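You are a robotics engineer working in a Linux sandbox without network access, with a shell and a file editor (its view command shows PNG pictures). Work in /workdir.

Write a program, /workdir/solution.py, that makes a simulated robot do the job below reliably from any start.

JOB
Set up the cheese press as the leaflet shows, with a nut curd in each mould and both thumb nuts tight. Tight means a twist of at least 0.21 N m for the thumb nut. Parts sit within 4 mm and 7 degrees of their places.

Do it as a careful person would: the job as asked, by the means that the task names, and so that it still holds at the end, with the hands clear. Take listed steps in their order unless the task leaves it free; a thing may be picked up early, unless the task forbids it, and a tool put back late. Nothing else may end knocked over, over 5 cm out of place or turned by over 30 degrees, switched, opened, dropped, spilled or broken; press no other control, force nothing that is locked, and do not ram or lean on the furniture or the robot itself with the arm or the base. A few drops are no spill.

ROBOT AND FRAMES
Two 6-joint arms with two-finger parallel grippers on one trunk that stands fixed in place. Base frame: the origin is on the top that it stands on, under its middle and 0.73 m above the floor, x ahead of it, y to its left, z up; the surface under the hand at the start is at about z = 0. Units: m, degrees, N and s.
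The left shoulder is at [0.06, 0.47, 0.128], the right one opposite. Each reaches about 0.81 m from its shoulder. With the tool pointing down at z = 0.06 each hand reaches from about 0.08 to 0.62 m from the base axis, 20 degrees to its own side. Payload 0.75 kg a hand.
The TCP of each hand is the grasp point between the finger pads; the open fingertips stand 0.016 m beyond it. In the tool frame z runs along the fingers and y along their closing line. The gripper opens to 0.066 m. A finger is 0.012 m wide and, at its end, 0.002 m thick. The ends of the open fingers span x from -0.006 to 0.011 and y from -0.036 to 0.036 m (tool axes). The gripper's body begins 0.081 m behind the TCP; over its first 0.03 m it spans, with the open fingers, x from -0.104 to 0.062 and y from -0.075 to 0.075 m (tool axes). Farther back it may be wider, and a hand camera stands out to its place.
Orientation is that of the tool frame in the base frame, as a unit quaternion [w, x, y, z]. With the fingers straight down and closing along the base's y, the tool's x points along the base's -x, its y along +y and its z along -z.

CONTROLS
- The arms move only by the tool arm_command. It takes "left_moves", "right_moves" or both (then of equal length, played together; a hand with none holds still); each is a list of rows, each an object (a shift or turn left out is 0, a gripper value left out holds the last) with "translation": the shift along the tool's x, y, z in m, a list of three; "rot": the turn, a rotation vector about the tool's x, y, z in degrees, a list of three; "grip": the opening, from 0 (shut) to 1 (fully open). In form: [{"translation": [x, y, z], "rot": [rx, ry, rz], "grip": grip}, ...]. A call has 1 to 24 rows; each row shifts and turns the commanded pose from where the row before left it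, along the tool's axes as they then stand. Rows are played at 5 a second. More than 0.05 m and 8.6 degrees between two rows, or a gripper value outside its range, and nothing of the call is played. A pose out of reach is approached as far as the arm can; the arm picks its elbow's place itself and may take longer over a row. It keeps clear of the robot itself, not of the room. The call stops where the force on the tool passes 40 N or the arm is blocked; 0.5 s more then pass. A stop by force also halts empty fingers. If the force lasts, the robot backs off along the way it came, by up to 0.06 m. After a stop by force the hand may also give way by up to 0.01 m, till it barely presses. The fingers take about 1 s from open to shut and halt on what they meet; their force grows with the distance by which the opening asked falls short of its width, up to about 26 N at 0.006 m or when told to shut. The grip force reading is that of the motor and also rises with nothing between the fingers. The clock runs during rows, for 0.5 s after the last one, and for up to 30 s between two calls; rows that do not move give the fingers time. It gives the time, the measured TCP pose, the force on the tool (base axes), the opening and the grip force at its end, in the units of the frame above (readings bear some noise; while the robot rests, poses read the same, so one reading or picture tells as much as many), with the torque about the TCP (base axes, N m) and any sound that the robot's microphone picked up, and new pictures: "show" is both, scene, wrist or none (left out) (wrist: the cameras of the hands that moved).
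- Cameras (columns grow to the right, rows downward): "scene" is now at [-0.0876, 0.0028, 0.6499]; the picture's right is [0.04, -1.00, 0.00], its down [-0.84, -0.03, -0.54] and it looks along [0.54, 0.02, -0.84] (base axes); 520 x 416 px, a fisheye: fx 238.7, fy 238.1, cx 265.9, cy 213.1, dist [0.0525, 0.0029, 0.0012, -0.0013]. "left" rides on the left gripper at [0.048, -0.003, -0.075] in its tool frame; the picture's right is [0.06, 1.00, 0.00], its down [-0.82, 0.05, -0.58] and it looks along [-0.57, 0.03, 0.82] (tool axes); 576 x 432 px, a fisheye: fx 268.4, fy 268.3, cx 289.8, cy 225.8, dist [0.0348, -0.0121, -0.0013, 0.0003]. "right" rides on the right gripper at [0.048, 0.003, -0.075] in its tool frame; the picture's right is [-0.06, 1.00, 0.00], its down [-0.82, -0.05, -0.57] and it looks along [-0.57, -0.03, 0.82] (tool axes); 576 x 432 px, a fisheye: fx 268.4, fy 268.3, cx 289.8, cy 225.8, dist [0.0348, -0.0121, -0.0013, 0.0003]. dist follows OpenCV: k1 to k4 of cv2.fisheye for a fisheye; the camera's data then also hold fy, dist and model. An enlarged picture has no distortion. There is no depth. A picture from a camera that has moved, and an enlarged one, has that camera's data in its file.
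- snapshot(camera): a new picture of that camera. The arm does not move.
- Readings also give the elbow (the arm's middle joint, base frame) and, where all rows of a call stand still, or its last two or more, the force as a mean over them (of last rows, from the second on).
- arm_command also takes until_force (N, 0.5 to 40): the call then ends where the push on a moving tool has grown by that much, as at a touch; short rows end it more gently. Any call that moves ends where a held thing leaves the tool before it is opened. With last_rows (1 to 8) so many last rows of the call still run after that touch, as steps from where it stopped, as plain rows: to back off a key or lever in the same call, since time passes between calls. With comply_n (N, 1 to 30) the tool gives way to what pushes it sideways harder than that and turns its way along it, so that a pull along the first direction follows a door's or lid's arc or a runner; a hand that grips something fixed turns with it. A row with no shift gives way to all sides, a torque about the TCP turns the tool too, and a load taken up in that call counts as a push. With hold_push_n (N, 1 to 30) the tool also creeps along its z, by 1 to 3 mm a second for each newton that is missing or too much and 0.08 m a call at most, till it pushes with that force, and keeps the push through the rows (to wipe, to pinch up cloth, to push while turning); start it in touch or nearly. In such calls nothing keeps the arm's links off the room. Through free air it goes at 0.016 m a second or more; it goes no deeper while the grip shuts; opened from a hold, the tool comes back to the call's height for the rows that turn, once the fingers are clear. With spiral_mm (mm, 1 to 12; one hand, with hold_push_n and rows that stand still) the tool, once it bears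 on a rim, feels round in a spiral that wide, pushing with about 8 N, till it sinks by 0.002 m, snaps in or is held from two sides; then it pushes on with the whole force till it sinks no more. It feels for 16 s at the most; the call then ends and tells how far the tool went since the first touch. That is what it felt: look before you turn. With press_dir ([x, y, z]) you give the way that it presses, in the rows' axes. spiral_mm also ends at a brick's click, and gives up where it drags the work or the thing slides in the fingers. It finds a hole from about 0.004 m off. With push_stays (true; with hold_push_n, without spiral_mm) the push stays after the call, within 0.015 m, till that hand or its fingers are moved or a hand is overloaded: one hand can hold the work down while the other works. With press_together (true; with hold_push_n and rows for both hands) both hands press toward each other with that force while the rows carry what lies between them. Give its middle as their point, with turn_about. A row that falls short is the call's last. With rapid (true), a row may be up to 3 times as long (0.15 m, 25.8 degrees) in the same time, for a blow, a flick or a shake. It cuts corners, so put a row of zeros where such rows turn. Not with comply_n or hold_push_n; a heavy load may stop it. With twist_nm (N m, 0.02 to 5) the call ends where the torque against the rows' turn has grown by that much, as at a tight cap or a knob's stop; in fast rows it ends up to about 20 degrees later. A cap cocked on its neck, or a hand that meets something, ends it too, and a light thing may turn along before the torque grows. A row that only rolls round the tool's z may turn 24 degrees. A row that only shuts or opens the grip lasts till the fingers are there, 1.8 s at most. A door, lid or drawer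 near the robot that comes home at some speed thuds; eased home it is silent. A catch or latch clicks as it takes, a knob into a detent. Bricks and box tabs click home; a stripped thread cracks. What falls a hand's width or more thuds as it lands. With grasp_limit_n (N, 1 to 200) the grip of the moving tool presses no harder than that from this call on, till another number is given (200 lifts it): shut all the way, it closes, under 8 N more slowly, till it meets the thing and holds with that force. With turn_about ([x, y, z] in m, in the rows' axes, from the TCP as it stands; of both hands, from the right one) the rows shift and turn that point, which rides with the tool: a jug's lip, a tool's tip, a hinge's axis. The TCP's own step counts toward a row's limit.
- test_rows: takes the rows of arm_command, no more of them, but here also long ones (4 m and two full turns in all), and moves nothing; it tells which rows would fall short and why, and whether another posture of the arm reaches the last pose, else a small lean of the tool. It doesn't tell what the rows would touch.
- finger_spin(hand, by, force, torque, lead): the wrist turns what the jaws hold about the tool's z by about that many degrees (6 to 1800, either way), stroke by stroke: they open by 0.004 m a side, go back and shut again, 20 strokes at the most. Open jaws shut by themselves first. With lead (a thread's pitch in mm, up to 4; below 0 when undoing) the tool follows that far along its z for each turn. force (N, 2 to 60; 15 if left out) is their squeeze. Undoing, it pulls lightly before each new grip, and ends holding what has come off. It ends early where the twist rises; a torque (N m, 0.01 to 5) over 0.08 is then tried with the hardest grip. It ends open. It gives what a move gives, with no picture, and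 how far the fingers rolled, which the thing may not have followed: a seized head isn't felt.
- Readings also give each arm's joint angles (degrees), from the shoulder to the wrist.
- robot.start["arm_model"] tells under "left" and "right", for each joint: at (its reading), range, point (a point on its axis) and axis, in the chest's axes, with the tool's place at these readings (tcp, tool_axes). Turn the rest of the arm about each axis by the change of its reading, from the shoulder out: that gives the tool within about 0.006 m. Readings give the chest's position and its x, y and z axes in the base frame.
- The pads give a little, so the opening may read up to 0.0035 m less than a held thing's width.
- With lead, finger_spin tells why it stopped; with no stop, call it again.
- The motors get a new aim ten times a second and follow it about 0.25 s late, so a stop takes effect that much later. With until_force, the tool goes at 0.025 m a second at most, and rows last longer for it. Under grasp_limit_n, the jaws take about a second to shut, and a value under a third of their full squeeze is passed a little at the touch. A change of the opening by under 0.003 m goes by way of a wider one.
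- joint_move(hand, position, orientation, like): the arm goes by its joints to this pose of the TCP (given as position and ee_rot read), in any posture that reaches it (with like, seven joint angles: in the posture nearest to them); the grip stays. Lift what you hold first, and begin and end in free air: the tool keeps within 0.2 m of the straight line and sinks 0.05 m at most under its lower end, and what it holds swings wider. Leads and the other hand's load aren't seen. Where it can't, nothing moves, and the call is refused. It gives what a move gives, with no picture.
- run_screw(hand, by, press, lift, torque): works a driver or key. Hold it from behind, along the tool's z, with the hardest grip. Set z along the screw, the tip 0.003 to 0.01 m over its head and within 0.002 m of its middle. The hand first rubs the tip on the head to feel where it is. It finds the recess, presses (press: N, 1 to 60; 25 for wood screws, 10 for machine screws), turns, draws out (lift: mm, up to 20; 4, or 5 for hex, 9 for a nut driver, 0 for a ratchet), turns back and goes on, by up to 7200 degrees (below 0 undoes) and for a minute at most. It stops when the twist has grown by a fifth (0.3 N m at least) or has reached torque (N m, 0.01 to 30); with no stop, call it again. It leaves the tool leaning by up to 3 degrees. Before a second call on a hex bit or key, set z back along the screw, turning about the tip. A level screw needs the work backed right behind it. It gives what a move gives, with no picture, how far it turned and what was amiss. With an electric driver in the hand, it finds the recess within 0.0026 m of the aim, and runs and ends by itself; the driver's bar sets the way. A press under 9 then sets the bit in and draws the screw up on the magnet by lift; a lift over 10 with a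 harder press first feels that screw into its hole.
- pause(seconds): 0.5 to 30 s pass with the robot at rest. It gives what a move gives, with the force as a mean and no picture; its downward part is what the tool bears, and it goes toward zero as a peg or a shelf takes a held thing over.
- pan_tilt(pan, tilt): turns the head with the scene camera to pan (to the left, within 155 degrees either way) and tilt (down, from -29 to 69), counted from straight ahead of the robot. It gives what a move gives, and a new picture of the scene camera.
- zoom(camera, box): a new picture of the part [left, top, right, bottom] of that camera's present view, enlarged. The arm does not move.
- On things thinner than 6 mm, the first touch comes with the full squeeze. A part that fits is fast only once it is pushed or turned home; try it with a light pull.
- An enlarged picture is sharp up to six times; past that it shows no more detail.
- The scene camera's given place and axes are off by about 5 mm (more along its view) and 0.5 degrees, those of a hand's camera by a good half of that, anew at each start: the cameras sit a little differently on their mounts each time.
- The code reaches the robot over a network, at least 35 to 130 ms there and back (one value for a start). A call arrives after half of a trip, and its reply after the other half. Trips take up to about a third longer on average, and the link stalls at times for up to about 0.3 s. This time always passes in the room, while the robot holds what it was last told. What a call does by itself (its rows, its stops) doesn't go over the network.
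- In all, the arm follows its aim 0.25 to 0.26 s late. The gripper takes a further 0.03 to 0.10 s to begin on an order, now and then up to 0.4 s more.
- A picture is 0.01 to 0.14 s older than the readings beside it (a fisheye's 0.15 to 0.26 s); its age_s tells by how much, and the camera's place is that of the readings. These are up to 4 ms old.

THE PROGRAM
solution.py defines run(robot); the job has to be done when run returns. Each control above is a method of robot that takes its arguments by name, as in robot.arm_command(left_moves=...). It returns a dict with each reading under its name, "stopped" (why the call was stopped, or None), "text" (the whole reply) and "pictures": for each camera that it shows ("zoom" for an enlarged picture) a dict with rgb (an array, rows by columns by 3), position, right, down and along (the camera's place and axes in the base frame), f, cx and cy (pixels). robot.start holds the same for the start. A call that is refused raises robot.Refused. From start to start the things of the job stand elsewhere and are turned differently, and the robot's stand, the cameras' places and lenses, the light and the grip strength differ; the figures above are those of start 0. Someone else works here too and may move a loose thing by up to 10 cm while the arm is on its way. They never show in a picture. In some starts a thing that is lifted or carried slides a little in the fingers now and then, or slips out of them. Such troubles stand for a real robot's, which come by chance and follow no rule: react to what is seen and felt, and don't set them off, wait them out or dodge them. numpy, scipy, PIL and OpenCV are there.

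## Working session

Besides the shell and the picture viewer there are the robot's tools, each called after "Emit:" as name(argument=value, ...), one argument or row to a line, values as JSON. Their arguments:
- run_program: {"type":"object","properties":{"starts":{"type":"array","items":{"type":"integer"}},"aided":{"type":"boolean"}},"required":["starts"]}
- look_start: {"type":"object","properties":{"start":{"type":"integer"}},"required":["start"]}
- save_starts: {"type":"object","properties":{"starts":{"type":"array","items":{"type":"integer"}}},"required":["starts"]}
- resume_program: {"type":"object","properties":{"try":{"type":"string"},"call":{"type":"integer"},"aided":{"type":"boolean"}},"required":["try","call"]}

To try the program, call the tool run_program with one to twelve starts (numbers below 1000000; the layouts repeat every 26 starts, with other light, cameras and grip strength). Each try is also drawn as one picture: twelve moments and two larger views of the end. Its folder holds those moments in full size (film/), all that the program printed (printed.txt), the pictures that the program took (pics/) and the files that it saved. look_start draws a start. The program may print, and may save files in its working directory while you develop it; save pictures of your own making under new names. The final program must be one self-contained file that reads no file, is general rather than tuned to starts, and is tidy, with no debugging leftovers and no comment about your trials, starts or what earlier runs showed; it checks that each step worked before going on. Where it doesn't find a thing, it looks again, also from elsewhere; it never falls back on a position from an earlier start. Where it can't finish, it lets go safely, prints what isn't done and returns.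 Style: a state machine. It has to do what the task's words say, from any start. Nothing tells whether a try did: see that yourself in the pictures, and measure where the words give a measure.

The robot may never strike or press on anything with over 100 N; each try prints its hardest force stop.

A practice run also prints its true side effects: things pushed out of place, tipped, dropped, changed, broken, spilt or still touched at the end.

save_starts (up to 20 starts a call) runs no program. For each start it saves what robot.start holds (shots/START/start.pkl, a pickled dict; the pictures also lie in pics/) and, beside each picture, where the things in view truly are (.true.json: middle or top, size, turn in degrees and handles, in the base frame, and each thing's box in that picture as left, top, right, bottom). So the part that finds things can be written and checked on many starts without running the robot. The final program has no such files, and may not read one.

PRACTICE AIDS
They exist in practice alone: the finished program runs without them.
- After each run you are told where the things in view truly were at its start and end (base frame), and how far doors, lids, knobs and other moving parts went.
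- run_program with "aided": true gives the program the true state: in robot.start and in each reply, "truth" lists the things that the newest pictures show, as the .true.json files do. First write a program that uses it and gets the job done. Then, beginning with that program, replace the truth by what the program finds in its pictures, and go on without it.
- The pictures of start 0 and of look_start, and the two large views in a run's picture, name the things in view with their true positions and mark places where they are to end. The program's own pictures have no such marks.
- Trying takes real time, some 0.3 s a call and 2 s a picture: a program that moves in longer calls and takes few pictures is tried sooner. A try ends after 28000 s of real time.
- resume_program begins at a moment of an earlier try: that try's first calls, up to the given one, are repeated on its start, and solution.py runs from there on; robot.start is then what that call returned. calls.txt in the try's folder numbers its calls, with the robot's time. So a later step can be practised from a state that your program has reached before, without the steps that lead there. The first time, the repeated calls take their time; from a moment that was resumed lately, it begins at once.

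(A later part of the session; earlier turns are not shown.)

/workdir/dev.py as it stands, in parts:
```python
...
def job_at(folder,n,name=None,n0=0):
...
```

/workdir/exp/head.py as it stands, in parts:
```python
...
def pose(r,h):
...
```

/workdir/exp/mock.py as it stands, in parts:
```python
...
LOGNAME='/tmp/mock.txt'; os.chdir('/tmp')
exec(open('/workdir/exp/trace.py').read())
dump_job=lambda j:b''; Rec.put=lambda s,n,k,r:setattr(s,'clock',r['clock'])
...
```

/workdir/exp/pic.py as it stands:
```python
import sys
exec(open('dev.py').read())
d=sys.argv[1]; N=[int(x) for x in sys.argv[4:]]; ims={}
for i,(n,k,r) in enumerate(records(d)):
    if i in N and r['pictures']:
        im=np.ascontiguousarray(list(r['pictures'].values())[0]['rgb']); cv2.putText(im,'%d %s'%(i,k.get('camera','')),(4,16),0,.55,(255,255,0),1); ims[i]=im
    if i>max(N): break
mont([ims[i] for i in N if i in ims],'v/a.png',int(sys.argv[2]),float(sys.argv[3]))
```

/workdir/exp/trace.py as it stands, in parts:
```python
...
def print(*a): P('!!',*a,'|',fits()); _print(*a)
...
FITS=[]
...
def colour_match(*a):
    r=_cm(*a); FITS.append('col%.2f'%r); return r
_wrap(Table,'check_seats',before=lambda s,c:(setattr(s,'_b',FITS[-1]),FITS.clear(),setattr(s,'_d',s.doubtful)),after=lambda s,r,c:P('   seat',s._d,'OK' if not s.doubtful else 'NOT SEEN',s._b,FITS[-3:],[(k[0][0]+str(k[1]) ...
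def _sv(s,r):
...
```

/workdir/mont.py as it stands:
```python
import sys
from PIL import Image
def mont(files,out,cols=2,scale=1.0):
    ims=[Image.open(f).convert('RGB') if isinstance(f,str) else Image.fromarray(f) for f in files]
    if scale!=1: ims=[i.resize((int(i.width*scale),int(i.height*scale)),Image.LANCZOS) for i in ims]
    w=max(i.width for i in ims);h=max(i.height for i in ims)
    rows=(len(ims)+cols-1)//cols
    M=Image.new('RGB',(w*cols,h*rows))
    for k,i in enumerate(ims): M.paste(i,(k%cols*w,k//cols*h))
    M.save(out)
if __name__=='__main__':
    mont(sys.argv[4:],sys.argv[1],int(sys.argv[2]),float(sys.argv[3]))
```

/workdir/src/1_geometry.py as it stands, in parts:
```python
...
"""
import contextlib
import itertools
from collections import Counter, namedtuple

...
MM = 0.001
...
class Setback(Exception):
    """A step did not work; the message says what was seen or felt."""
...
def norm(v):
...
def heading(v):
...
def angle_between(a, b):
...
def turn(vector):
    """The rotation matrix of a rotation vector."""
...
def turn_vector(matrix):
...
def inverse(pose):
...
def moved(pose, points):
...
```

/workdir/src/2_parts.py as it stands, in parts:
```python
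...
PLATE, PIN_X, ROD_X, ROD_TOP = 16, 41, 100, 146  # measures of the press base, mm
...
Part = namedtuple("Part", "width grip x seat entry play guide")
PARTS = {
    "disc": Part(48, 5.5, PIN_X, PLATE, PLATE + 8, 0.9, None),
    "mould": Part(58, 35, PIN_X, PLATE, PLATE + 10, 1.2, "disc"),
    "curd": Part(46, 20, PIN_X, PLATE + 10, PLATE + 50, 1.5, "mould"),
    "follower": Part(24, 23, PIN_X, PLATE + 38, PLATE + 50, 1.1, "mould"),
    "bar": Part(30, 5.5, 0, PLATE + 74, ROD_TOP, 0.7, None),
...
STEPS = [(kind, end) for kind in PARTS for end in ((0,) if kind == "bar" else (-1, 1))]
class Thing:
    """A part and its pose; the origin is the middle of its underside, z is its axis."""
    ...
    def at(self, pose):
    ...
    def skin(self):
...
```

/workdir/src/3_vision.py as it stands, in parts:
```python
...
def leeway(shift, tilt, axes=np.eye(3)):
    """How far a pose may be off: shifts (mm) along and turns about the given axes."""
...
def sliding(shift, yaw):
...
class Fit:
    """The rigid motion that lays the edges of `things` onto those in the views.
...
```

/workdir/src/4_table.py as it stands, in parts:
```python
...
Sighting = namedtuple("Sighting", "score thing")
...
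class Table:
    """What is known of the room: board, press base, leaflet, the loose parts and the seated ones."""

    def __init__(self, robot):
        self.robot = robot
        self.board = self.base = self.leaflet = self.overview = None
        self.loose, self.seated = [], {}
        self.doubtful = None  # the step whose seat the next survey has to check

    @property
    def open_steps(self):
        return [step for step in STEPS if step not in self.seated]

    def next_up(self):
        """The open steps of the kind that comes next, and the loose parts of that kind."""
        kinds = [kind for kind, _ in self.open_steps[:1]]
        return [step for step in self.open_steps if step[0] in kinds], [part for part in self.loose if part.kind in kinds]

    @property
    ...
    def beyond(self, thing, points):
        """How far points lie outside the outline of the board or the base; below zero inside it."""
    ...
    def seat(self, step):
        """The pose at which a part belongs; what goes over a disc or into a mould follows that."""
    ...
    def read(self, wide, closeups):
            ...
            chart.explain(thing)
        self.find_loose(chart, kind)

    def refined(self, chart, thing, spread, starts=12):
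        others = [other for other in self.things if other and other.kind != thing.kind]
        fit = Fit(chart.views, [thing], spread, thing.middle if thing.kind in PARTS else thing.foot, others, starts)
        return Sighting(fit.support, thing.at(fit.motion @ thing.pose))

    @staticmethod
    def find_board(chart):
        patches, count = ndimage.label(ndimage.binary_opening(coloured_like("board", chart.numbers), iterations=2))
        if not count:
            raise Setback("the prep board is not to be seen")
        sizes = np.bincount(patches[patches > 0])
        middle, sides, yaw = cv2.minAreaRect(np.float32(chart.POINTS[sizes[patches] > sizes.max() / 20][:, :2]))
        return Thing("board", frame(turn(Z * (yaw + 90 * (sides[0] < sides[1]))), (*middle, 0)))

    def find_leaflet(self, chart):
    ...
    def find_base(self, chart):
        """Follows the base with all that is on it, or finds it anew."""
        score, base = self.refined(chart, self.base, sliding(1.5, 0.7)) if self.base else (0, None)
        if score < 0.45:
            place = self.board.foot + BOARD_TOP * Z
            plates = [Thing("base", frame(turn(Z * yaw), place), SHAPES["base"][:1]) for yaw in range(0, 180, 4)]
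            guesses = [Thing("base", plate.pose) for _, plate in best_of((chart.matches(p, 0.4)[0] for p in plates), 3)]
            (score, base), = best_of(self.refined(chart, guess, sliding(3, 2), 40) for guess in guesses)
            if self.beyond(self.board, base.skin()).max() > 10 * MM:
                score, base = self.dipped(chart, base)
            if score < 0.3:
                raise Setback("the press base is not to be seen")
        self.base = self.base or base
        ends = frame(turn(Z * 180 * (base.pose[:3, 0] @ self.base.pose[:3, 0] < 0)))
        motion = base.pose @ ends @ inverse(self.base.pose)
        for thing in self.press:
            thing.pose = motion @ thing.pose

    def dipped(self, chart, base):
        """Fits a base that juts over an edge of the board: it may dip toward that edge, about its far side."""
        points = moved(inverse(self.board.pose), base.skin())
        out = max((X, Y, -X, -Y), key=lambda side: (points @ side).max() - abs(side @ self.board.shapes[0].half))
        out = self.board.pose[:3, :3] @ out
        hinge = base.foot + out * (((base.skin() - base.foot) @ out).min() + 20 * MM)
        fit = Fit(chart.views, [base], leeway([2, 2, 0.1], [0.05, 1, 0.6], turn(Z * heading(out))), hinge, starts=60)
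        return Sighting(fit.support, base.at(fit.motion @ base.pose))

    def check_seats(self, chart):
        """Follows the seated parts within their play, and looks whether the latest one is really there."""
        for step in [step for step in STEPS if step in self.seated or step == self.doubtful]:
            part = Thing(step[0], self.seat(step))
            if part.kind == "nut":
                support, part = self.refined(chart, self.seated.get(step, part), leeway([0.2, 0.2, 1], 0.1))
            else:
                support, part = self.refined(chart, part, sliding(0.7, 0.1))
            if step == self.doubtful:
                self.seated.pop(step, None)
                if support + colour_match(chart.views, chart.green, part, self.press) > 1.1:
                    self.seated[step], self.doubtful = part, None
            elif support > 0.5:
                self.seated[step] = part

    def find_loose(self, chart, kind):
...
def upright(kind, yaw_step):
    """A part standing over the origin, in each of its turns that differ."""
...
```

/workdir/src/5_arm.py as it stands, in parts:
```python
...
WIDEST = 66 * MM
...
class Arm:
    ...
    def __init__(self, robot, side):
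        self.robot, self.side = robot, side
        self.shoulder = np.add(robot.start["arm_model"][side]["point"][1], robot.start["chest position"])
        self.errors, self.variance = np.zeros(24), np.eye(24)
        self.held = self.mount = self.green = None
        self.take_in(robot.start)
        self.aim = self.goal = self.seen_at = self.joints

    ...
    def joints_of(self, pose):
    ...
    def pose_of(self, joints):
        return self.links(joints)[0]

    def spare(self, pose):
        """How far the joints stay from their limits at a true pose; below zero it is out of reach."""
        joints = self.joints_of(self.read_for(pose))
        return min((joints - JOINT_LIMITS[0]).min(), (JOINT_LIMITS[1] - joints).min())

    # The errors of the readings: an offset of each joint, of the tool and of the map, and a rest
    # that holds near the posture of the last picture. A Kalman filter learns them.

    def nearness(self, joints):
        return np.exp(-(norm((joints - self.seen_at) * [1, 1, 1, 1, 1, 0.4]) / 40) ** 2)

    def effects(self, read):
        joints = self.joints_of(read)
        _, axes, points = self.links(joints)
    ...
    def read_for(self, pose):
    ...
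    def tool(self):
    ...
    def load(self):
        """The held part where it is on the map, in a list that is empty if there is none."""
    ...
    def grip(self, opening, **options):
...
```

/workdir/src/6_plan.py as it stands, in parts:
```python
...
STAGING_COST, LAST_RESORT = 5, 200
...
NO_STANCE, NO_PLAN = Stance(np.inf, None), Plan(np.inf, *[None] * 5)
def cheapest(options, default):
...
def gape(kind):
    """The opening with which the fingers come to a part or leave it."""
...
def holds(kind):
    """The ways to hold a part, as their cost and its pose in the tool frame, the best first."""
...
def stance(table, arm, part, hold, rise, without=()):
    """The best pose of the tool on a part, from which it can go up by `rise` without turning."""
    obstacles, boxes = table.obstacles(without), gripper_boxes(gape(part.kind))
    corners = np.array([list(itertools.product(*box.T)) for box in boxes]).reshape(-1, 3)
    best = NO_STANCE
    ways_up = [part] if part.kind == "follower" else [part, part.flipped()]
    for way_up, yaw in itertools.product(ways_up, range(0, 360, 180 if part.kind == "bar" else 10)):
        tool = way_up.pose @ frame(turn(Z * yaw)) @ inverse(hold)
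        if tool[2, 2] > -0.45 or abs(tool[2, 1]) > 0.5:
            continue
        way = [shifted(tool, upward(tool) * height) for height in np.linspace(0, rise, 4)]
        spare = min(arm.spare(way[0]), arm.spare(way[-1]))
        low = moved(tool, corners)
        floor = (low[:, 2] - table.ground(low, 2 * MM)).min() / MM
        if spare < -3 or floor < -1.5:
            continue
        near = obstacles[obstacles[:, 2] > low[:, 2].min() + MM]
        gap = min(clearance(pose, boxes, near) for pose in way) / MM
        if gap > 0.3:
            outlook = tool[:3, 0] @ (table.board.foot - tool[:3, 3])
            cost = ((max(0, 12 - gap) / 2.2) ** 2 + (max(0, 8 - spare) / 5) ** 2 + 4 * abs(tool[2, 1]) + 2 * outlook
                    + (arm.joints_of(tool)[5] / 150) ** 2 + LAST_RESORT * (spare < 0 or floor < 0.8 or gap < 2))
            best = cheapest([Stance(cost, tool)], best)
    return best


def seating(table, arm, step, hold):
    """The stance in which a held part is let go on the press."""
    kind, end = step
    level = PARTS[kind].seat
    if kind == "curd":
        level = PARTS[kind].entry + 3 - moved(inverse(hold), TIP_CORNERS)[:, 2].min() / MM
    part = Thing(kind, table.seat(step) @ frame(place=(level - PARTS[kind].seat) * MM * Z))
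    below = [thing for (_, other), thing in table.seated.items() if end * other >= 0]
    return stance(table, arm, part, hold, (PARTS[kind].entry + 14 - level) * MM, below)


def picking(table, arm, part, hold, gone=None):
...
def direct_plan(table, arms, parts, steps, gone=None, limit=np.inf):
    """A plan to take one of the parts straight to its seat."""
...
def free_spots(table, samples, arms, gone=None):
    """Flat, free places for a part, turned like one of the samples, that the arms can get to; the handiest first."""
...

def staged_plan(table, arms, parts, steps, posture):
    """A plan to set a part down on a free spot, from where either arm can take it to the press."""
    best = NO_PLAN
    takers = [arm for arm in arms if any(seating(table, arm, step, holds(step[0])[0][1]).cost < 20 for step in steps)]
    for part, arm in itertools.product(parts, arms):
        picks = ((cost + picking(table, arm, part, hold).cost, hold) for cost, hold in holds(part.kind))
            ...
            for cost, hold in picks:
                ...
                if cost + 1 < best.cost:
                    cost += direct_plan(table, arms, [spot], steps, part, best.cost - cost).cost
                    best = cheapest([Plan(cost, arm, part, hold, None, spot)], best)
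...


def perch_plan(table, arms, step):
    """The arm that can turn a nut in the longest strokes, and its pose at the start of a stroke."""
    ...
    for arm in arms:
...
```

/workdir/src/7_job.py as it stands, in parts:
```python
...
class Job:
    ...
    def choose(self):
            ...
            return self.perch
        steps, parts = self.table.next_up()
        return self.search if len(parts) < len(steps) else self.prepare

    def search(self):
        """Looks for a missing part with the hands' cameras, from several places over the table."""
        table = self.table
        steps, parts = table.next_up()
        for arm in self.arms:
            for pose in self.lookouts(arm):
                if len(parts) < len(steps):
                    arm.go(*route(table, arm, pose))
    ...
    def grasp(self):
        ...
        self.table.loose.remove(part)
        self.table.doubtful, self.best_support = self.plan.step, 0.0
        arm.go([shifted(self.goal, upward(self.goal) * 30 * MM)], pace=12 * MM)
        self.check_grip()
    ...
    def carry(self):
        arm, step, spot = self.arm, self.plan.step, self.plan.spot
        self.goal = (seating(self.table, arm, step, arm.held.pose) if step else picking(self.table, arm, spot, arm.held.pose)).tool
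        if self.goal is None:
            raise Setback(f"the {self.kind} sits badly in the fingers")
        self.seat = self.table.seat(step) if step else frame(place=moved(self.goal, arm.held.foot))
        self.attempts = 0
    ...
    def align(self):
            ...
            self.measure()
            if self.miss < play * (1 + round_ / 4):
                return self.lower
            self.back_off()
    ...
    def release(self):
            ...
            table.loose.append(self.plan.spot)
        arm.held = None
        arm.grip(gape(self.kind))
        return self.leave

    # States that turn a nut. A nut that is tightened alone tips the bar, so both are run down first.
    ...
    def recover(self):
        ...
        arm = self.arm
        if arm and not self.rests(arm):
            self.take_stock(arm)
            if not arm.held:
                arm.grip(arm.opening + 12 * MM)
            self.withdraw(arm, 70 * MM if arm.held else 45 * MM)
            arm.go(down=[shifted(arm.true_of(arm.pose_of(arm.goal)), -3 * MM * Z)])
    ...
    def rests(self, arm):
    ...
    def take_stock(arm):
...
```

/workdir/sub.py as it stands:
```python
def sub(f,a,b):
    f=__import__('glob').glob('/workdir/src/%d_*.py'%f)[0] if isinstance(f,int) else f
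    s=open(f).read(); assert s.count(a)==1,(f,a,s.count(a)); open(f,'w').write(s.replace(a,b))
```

```bash
cd /workdir && python3 - <<'E'
from sub import sub
sub(4,'''        return Sighting(fit.support, base.at(fit.motion @ base.pose))

    def check_seats''','''        return base.at(fit.motion @ base.pose) if angle_between(Z, fit.motion[:3, 2]) > 0.4 else base

    def check_seats''')
sub(4,'''score, base = self.dipped(chart, base)''','''base = self.dipped(chart, base)''')
# seats
sub(4,'''        self.doubtful = None  # the step whose seat the next survey has to check''','''        self.doubtful = set()  # the steps whose parts may or may not be in their seats''')
sub(4,'''        """Follows the seated parts within their play, and looks whether the latest one is really there."""
        for step in [step for step in STEPS if step in self.seated or step == self.doubtful]:
            part = Thing(step[0], self.seat(step))
            if part.kind == "nut":
                support, part = self.refined(chart, self.seated.get(step, part), leeway([0.2, 0.2, 1], 0.1))
            else:
                support, part = self.refined(chart, part, sliding(0.7, 0.1))
            if step == self.doubtful:
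                self.seated.pop(step, None)
                if support + colour_match(chart.views, chart.green, part, self.press) > 1.1:
                    self.seated[step], self.doubtful = part, None
            elif support > 0.5:
                self.seated[step] = part
''','''        """Follows the seated parts within their play, and looks whether they are really there."""
        for step in [step for step in STEPS if step in self.seated or step in self.doubtful]:
            part, spread = Thing(step[0], self.seat(step)), sliding(0.7, 0.1)
            known = self.seated.pop(step, part)
            if part.kind == "nut":
                part, spread = known, leeway([0.2, 0.2, 1], 0.1)
            fit = Fit(chart.views, [part], spread, part.middle, self.things, starts=12)
            part = part.at(fit.motion @ part.pose)
            score = fit.support + colour_match(chart.views, chart.green, part, self.things)
            if score > 1.1:
                self.doubtful.discard(step)
            elif fit.count > 60 and fit.support < 0.3:
                self.doubtful.add(step)
            if step not in self.doubtful:
                self.seated[step] = part if fit.support > 0.5 else known
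''')
sub(7,'''        self.table.doubtful, self.best_support = self.plan.step, 0.0
''','''        self.table.doubtful |= {self.plan.step} - {None}
        self.best_support = 0.0
''')
# look ahead
sub(4,'''    @property
    def press(self):''','''    def skipped(self):
        """The open steps that would have to go under a part that is seated."""
        return [step for step in self.open_steps if any(
            STEPS.index(later) > STEPS.index(step) and later[1] * step[1] >= 0 for later in self.seated)]

    def foreseen(self, kind):
        """The table as it will be when the parts of a kind have their turn."""
        later, earlier = copy.copy(self), list(PARTS)[:list(PARTS).index(kind)]
        later.seated = {step: Thing(step[0], self.seat(step)) for step in STEPS if step[0] in earlier} | self.seated
        later.loose = [part for part in self.loose if part.kind not in earlier]
        return later

    @property
    def press(self):''')
sub(1,'import contextlib\n','import contextlib\nimport copy\n')
sub(6,'''def staged_plan(table, arms, parts, steps, posture):
    """A plan to set a part down on a free spot, from where either arm can take it to the press."""
    best = NO_PLAN
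    takers = [arm for arm in arms if any(seating(table, arm, step, holds(step[0])[0][1]).cost < 20 for step in steps)]''','''def staged_plan(table, arms, parts, posture):
    """A plan to set one of the parts down on a free spot, from where an arm can take it to the press."""
    best, later = NO_PLAN, table.foreseen(parts[0].kind)
    steps, _ = later.next_up()
    takers = [arm for arm in arms if any(seating(later, arm, step, holds(step[0])[0][1]).cost < 6 for step in steps)]''')
sub(6,'''cost += direct_plan(table, arms, [spot], steps, part, best.cost - cost).cost''','''cost += direct_plan(later, arms, [spot], steps, part, best.cost - cost).cost''')
sub(6,'''def perch_plan(table''','''def clearing_plan(table, arms):
    """A plan to move a part away from the press early, if the stack would later hem it in."""
    for part in [part for part in table.loose if table.beyond(table.base, part.skin()).min() < 50 * MM]:
        now, later = (min(cost + picking(room, arm, part, hold).cost for cost, hold in holds(part.kind)[:5] for arm in arms)
                      for room in (table, table.foreseen(part.kind)))
        if later > now + 12:
            plan = staged_plan(table, arms, [part], upright)
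            if plan.cost < min(later + STAGING_COST, LAST_RESORT):
                return plan
    return NO_PLAN


def fitting_plan(table, arms):
    """The best plan for the part that comes next: straight to its seat, or by way of a free spot."""
    steps, parts = table.next_up()
    plan = direct_plan(table, arms, parts, steps)
    for posture, limit in ((upright, STAGING_COST + 1), (toppled, LAST_RESORT - 1)):
        if plan.cost > limit:
            plan = cheapest([staged_plan(table, arms, parts, posture)], plan)
    return plan


def perch_plan(table''')
sub(7,'''        steps, parts = self.table.next_up()
        self.plan = direct_plan(self.table, self.arms, parts, steps)
        if self.plan.cost > STAGING_COST + 1:
            self.plan = cheapest([staged_plan(self.table, self.arms, parts, steps, upright)], self.plan)
        if self.plan.cost > LAST_RESORT - 1:
            self.plan = cheapest([staged_plan(self.table, self.arms, parts, steps, toppled)], self.plan)
        if self.plan.cost == np.inf:
            raise Setback(f"there is no way to take a {parts[0].kind} to the press")
        return self.reach
''','''        for planner in (clearing_plan, fitting_plan):
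            self.plan = planner(self.table, self.arms)
            if self.plan.arm:
                return self.reach
        raise Setback(f"there is no way to take a {self.table.open_steps[0][0]} to the press")
''')
# stretch and mishaps
sub(6,'''            outlook = tool[:3, 0] @ (table.board.foot - tool[:3, 3])
            cost = ((max(0, 12 - gap) / 2.2) ** 2 + (max(0, 8 - spare) / 5) ** 2 + 4 * abs(tool[2, 1]) + 2 * outlook
                    + (arm.joints_of(tool)[5] / 150) ** 2 + LAST_RESORT * (spare < 0 or floor < 0.8 or gap < 2))
''','''            outlook = tool[:3, 0] @ (table.board.foot - tool[:3, 3])
            cost = ((max(0, 12 - gap) / 2.2) ** 2 + (max(0, 8 - spare) / 5) ** 2 + 4 * abs(tool[2, 1]) + 2 * outlook
                    + arm.unease(tool) + LAST_RESORT * (spare < 0 or floor < 0.8 or gap < 2))
''')
sub(5,'''    # The errors of the readings''','''    def unease(self, pose):
        """The cost of a pose with a stretched elbow, which steers badly, a twisted wrist, or a mishap to its name."""
        joints = self.joints_of(self.read_for(pose))
        changes = [inverse(pose) @ mishap for mishap in self.mishaps]
        mishaps = sum(norm(change[:3, 3]) < 25 * MM and norm(turn_vector(change)) < 28 for change in changes)
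        return (max(0, 50 - joints[2]) / 5) ** 2 + (joints[5] / 150) ** 2 + 4 * mishaps

    # The errors of the readings''')
sub(5,'''        self.held = self.mount = self.green = None
''','''        self.held = self.mount = self.green = None
        self.mishaps = []  # the poses aimed at when something went wrong
''')
sub(7,'''        if arm and not self.rests(arm):
            self.take_stock(arm)''','''        if arm and not self.rests(arm):
            arm.mishaps.append(self.goal)
            self.take_stock(arm)''')
sub(7,'''        self.goal = (seating(self.table, arm, step, arm.held.pose) if step else picking(self.table, arm, spot, arm.held.pose)).tool
        if self.goal is None:
            raise Setback(f"the {self.kind} sits badly in the fingers")
''','''        cost, tool = seating(self.table, arm, step, arm.held.pose) if step else picking(self.table, arm, spot, arm.held.pose)
        if cost == np.inf:
            raise Setback(f"the {self.kind} sits badly in the fingers")
        self.goal = tool
''')
sub(7,'''            if self.miss < play * (1 + round_ / 4):
''','''            if self.miss < (3 * MM if self.height < self.entry - 4 * MM else play * (1 + round_ / 4)):
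''')
# release
sub(2,'Part(46, 20, PIN_X','Part(46, 21, PIN_X')
sub(6,'PARTS[kind].entry + 3 - moved','PARTS[kind].entry + 6 - moved')
sub(7,'''        arm.held = None
        arm.grip(gape(self.kind))
        return self.leave
''','''        arm.held = None
        self.open_up(gape(self.kind))
        return self.leave
''')
sub(7,'''                arm.grip(arm.opening + 12 * MM)
            self.withdraw(arm, 70''','''                self.open_up(min(arm.opening + 12 * MM, WIDEST))
            self.withdraw(arm, 70''')
sub(7,'''    @staticmethod
    def withdraw(''','''    def open_up(self, opening):
        """Opens the fingers. If they are caught, as within a mould's rim, they ease off and try again higher up."""
        arm = self.arm
        for _ in range(4):
            arm.grip(opening)
            if arm.opening > opening - 4 * MM:
                return
            arm.grip(arm.opening - 3 * MM)
            self.withdraw(arm, 4 * MM)

    @staticmethod
    def withdraw(''')
sub('exp/trace.py',"setattr(s,'_d',s.doubtful)","setattr(s,'_d',set(s.doubtful))")
sub('exp/trace.py',"'OK' if not s.doubtful else 'NOT SEEN',s._b,FITS[-3:],","'OK' if not s.doubtful else 'NOT SEEN %s'%s.doubtful,s._b,' '.join(f.split('[')[0].replace(':0.',':').replace('col0.','c') for f in FITS),")
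E
cat exp/state.py; for s in 27 29; do time python3 -c "S=$s;exec(open('exp/mock.py').read())"; grep "^==" /tmp/mock.txt | cut -c1-150; done
```

```text
# ---- dev: snapshots of the job's state
import types,io,pickle,sys,zlib
def _mod():
    m=sys.modules['sol']=types.ModuleType('sol')
    for n,c in list(globals().items()):
        if isinstance(c,type) and n in 'Tube Block Wires Thing View Table Arm Job Plan Perch Stance Sighting Part'.split(): c.__module__='sol'; setattr(m,n,c)
def dump_job(j):
    _mod(); b=io.BytesIO(); p=pickle.Pickler(b)
    p.persistent_id=lambda o:'robot' if o is j.robot else 'img' if isinstance(o,np.ndarray) and o.size>300000 else None
    p.dump(j); return zlib.compress(b.getvalue(),1)
def load_job(data,robot):
    _mod(); u=pickle.Unpickler(io.BytesIO(zlib.decompress(data))); u.persistent_load=lambda i:robot if i=='robot' else None; return u.load()
Setback in prepare: there is no way to take a bar to the press
Setback in prepare: there is no way to take a bar to the press
Setback in prepare: there is no way to take a bar to the press
Setback in prepare: there is no way to take a bar to the press
Setback in prepare: there is no way to take a bar to the press
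Not done: 1 x bar to be put on the press; 2 x spring to be put on the press; 2 x nut to be put on the press; 2 x nut to be tightened
== disc ('disc', -1) right cost 0.4 at [ 450.5 -435.1   10. ] tilt 0 pitch 0 x 3 spot None
== disc None left cost 5.4 at [385.1 216.1  10. ] tilt 0 pitch 0 x 3 spot [120.  -79.9   0. ]
== disc ('disc', 1) right cost 1.0 at [120.  -79.9   0. ] tilt 0 pitch 0 x 3 spot None
== mould ('mould', 1) right cost 0.0 at [ 169.5 -258.6    4.2] tilt 12 pitch 0 x 3 spot None
== mould ('mould', -1) right cost 4.9 at [186.7  28.2   6.8] tilt 18 pitch 15 x -6 spot None
== curd ('curd', -1) right cost -0.2 at [242.6 -95.9  10. ] tilt 0 pitch 0 x 3 spot None
== curd None left cost 4.9 at [184.2 202.2   7.8] tilt 21 pitch 0 x 3 spot [225.   -4.9  10. ]
== curd ('curd', 1) right cost 0.0 at [225.   -4.9  10. ] tilt 0 pitch 0 x 3 spot None
== follower ('follower', -1) right cost 0.1 at [ 289.6 -469.9    9.9] tilt 27 pitch 0 x 3 spot None
== follower ('follower', 1) right cost 10.5 at [482.1   6.9  10. ] tilt 0 pitch 30 x 14 spot None
The press is set up and both thumb nuts are tight.
== disc ('disc', 1) right cost 0.0 at [ 394.4 -349.2   10. ] tilt 0 pitch 0 x 3 spot None
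== disc ('disc', -1) left cost 8.5 at [171.7 196.5   4.6] tilt 14 pitch 15 x 1 spot None
== mould ('mould', -1) right cost -0.3 at [262.4  21.    9.9] tilt 0 pitch 0 x 3 spot None
== mould None left cost 5.1 at [506.  347.2   6.1] tilt 14 pitch 0 x 3 spot [270.    5.1  10. ]
== mould ('mould', 1) right cost 0.4 at [270.    5.1  10. ] tilt 0 pitch 0 x 3 spot None
== curd ('curd', 1) right cost -0.6 at [ 249.7 -383.7    5.6] tilt 15 pitch 0 x 3 spot None
== curd None left cost 4.2 at [359.4 222.7  10. ] tilt 0 pitch 0 x 3 spot [255.    5.1  10. ]
== curd ('curd', -1) right cost -0.3 at [255.    5.1  10. ] tilt 0 pitch 0 x 3 spot None
== follower ('follower', 1) right cost -0.5 at [165.1  16.   -0. ] tilt 0 pitch 0 x 3 spot None
== follower None left cost 4.3 at [393.9 358.1   6.8] tilt 19 pitch 0 x 3 spot [225.    5.1  10. ]
== follower ('follower', -1) right cost -0.3 at [225.    5.1  10. ] tilt 0 pitch 0 x 3 spot None
== bar None left cost 5.0 at [463.2  83.   10. ] tilt 0 pitch 0 x 3 spot [315.    5.1  10. ]
== bar ('bar', 0) right cost -0.0 at [315.    5.1  10. ] tilt 0 pitch 0 x 3 spot None
== spring ('spring', 1) right cost 3.2 at [502.4 -80.   10. ] tilt 0 pitch 15 x 7 spot None
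== spring ('spring', -1) left cost 20.4 at [183.  249.9   8. ] tilt 90 pitch 45 x 14 spot None
== nut ('nut', 1) right cost -0.8 at [ 377.4 -287.3   10. ] tilt 0 pitch 0 x 3 spot None
== nut None left cost 4.0 at [286.2 314.4  10. ] tilt 0 pitch 0 x 3 spot [210.    5.1  10. ]
== nut ('nut', -1) right cost -0.3 at [210.    5.1  10. ] tilt 0 pitch 0 x 3 spot None
== perch ('nut', -1) right stroke 280 lean 1 [  52.7   18.2   79.2   -0.6   80.5 -139.7]
== perch ('nut', 1) right stroke 280 lean 1 [  76.7   -3.3  109.1   -0.9   72.6 -139.2]
== perch ('nut', -1) right stroke 280 lean 1 [  52.7   18.4   80.1   -0.6   79.4 -139.7]
real	0m59.026s
user	0m58.666s
sys	0m0.584s

real	1m0.817s
user	1m0.705s
sys	0m0.352s
```

```bash
cd /workdir && cat > exp/t2.py <<'E'
exec(open('dev.py').read())
j=job_at('runs/024_start27',13,'reach'); T=j.table
for a in j.arms: a.mishaps=[]
bar=[p for p in T.loose if p.kind=='bar'][0]
print([(p.kind,p.foot) for p in T.loose])
for c,h in holds('bar')[:8]:
    print('%.1f'%c,h[:3,3]*1000,[('%.1f'%picking(T,a,bar,h).cost,'%.1f'%picking(T.foreseen('bar'),a,bar,h).cost) for a in j.arms])
t=time.time(); S=free_spots(T,upright('bar',15),j.arms[1:],bar); print([(s.foot,heading(s.pose[:3,0])) for s in S],time.time()-t)
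t=time.time(); p=staged_plan(T,j.arms,[bar],upright); print(p.cost,time.time()-t)
E
python3 exp/t2.py; python3 exp/pic.py runs/024_start27 1 2 3
```

```text
[('bar', array([ 0.43, -0.12,  0.01])), ('disc', array([0.39, 0.21, 0.01])), ('disc', array([ 0.45, -0.44,  0.01])), ('curd', array([ 0.25, -0.1 ,  0.01])), ('curd', array([0.19, 0.2 , 0.01])), ('follower', array([ 0.49, -0.  ,  0.01])), ('follower', array([ 0.29, -0.48,  0.01])), ('mould', array([0.19, 0.02, 0.01])), ('mould', array([ 0.17, -0.26,  0.01])), ('spring', array([0.33, 0.19, 0.01])), ('spring', array([ 0.48, -0.3 ,  0.01])), ('nut', array([ 0.55, -0.39, -0.  ])), ('nut', array([0.28, 0.24, 0.01]))]
0.0 [ 3.   0.  18.5] [('inf', 'inf'), ('inf', 'inf')]
1.0 [-22.    0.   18.5] [('inf', 'inf'), ('inf', 'inf')]
1.0 [28.   0.  18.5] [('inf', 'inf'), ('inf', 'inf')]
3.4 [ 4.79  0.   19.67] [('inf', 'inf'), ('inf', 'inf')]
3.4 [ 1.28  0.   19.42] [('inf', 'inf'), ('inf', 'inf')]
4.0 [-47.    0.   18.5] [('inf', 'inf'), ('inf', 'inf')]
4.0 [53.   0.  18.5] [('inf', 'inf'), ('inf', 'inf')]
4.4 [-22.87   0.    12.95] [('inf', 'inf'), ('inf', 'inf')]
[(array([ 0.38, -0.34,  0.01]), np.float64(165.0)), (array([ 0.34, -0.33,  0.01]), np.float64(165.0)), (array([ 0.38, -0.37,  0.01]), np.float64(0.0)), (array([ 0.33, -0.36,  0.01]), np.float64(0.0)), (array([ 0.43, -0.28,  0.01]), np.float64(75.0)), (array([ 0.45, -0.22,  0.01]), np.float64(75.0))] 0.8770971298217773
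inf 0.42517828941345215
```

View /workdir/v/a.png

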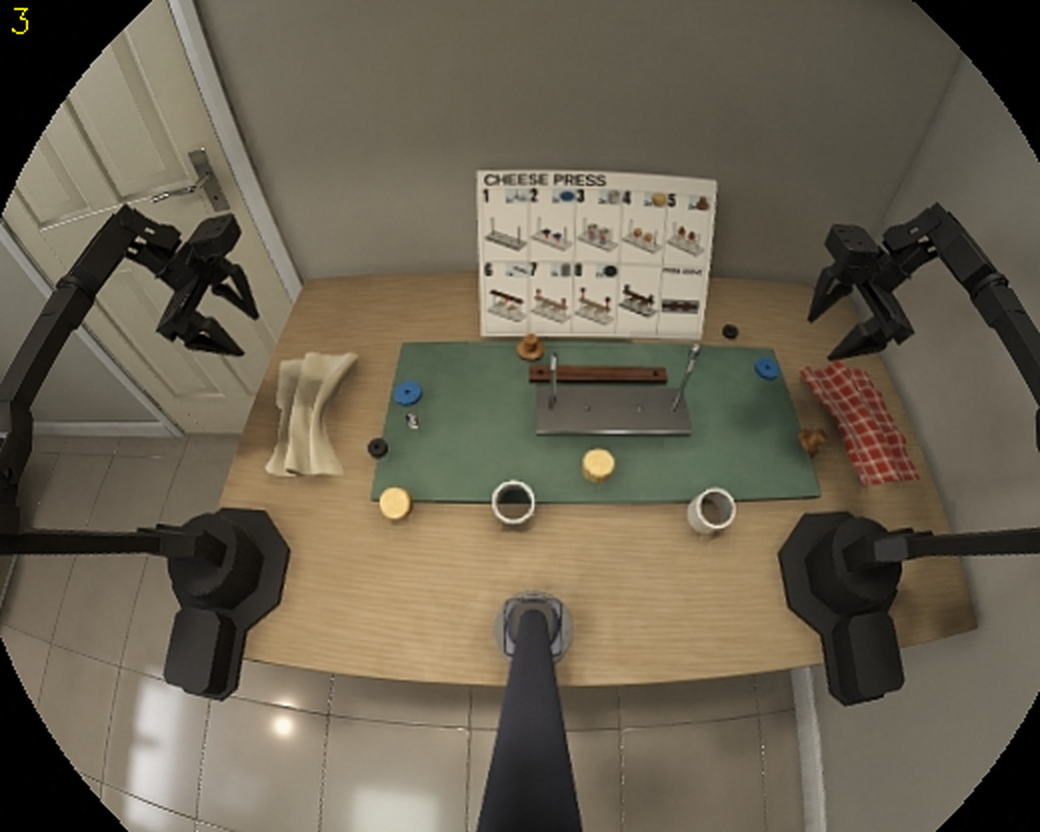

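```bash
cd /workdir && python3 - <<'E'
from sub import sub
sub(6,'''(PARTS[kind].width + 16) * MM)''','''(PARTS[kind].width + (9 if kind == "bar" else 16)) * MM)''')
sub(7,'''        if self.patience <= 0 or not self.slack:
            return self.finish
        if not self.table.open_steps:
            return self.perch
        steps, parts = self.table.next_up()
        return self.search if len(parts) < len(steps) else self.prepare
''','''        steps, parts = self.table.next_up()
        if self.patience <= 0 or not (steps or self.slack):
            return self.finish
        if not steps:
            return self.perch
        return self.search if len(parts) < len(steps) else self.prepare
''')
sub(7,'''        for planner in (clearing_plan, fitting_plan):
''','''        for kind, _ in self.table.skipped():
            raise Setback(f"a {kind} is missing under other parts")
        for planner in (clearing_plan, fitting_plan):
''')
sub(7,'''        print("Not done: "''','''        undone += ["a nut is tight before it is down" for step, nut in self.table.seated.items() if step[0] == "nut"
                   and step not in self.slack and moved(inverse(self.table.seat(step)), nut.foot)[2] > -4 * MM]
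        print("Not done: "''')
E
python3 exp/t2.py | tail -10; for s in 27; do time python3 -c "S=$s;exec(open('exp/mock.py').read())"; grep "^==" /tmp/mock.txt | cut -c1-150; done
```

```text
0.0 [ 3.   0.  18.5] [('inf', 'inf'), ('18.7', 'inf')]
1.0 [-22.    0.   18.5] [('inf', 'inf'), ('18.6', '18.6')]
1.0 [28.   0.  18.5] [('inf', 'inf'), ('18.8', '20.0')]
3.4 [ 4.79  0.   19.67] [('inf', 'inf'), ('224.7', '225.0')]
3.4 [ 1.28  0.   19.42] [('inf', 'inf'), ('225.0', '226.7')]
4.0 [-47.    0.   18.5] [('inf', 'inf'), ('18.5', '227.7')]
4.0 [53.   0.  18.5] [('inf', 'inf'), ('19.0', '228.6')]
4.4 [-22.87   0.    12.95] [('inf', 'inf'), ('226.3', 'inf')]
[(array([ 0.38, -0.34,  0.01]), np.float64(165.0)), (array([ 0.34, -0.33,  0.01]), np.float64(165.0)), (array([ 0.38, -0.37,  0.01]), np.float64(0.0)), (array([ 0.33, -0.36,  0.01]), np.float64(0.0)), (array([ 0.43, -0.28,  0.01]), np.float64(75.0)), (array([ 0.45, -0.22,  0.01]), np.float64(75.0))] 1.1272799968719482
24.244397989304833 1.8103511333465576
The press is set up and both thumb nuts are tight.
== disc ('disc', -1) right cost 0.4 at [ 450.5 -435.1   10. ] tilt 0 pitch 0 x 3 spot None
== disc None left cost 5.4 at [385.1 216.1  10. ] tilt 0 pitch 0 x 3 spot [120.  -79.9   0. ]
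== disc ('disc', 1) right cost 1.0 at [120.  -79.9   0. ] tilt 0 pitch 0 x 3 spot None
== mould ('mould', 1) right cost 0.0 at [ 169.5 -258.6    4.2] tilt 12 pitch 0 x 3 spot None
== mould ('mould', -1) right cost 4.9 at [186.7  28.2   6.8] tilt 18 pitch 15 x -6 spot None
== curd ('curd', -1) right cost -0.2 at [242.6 -95.9  10. ] tilt 0 pitch 0 x 3 spot None
== curd None left cost 4.9 at [184.2 202.2   7.8] tilt 21 pitch 0 x 3 spot [225.   -4.9  10. ]
== curd ('curd', 1) right cost 0.0 at [225.   -4.9  10. ] tilt 0 pitch 0 x 3 spot None
== follower ('follower', -1) right cost 0.1 at [ 289.6 -469.9    9.9] tilt 27 pitch 0 x 3 spot None
== follower ('follower', 1) right cost 10.5 at [482.1   6.9  10. ] tilt 0 pitch 30 x 14 spot None
== bar ('bar', 0) right cost 19.6 at [ 425.2 -110.1   10. ] tilt 0 pitch 0 x -22 spot None
== spring ('spring', -1) right cost -0.3 at [ 480.4 -291.7   10. ] tilt 0 pitch 0 x 3 spot None
== spring ('spring', 1) left cost 2.9 at [323.8 198.2  10. ] tilt 0 pitch 15 x 7 spot None
== nut ('nut', -1) right cost -0.4 at [ 546.5 -385.2    0. ] tilt 0 pitch 0 x 3 spot None
== nut ('nut', 1) left cost 2.7 at [273.  248.4  10. ] tilt 0 pitch 15 x 5 spot None
== perch ('nut', -1) right stroke 280 lean 0 [  40.1    3.9   99.    -0.    75.9 -140. ]
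== perch ('nut', 1) right stroke 279 lean 0 [  57.    35.8   49.6   -0.    93.2 -140. ]
== perch ('nut', -1) right stroke 280 lean 0 [  40.1    4.2   99.9   -0.    74.7 -140. ]
real	1m0.288s
user	1m0.062s
sys	0m0.480s
```

```bash
cd /workdir && cat > exp/t7.py <<'E'
exec(open('dev.py').read())
D=pickle.load(open('exp/sur.pkl','rb')); G=[]
for s,(W,V,w) in D.items():
    W=[w for w in W if w.kind not in('board','leaflet')]
    for a,b in itertools.combinations(W,2):
        g=cKDTree(a.skin()[:,:2]).query(b.skin()[:,:2])[0].min(); G.append((round(g*1000),s,a.kind,b.kind))
print(sorted(G)[:22])
E
python3 exp/t7.py; python3 build.py exp/trace.py
```

```text
[(18, 27, 'base', 'bar'), (18, 27, 'follower', 'bar'), (20, 26, 'base', 'curd'), (20, 34, 'base', 'spring'), (20, 38, 'follower', 'bar'), (21, 32, 'follower', 'bar'), (21, 38, 'base', 'curd'), (22, 29, 'disc', 'spring'), (23, 28, 'bar', 'nut'), (24, 33, 'disc', 'curd'), (25, 29, 'disc', 'nut'), (25, 35, 'base', 'bar'), (26, 30, 'base', 'nut'), (26, 36, 'follower', 'nut'), (27, 26, 'spring', 'bar'), (27, 38, 'base', 'nut'), (30, 38, 'disc', 'curd'), (31, 36, 'curd', 'follower'), (32, 27, 'disc', 'spring'), (32, 37, 'curd', 'follower'), (33, 26, 'mould', 'follower'), (34, 33, 'curd', 'follower')]
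1832 lines
```

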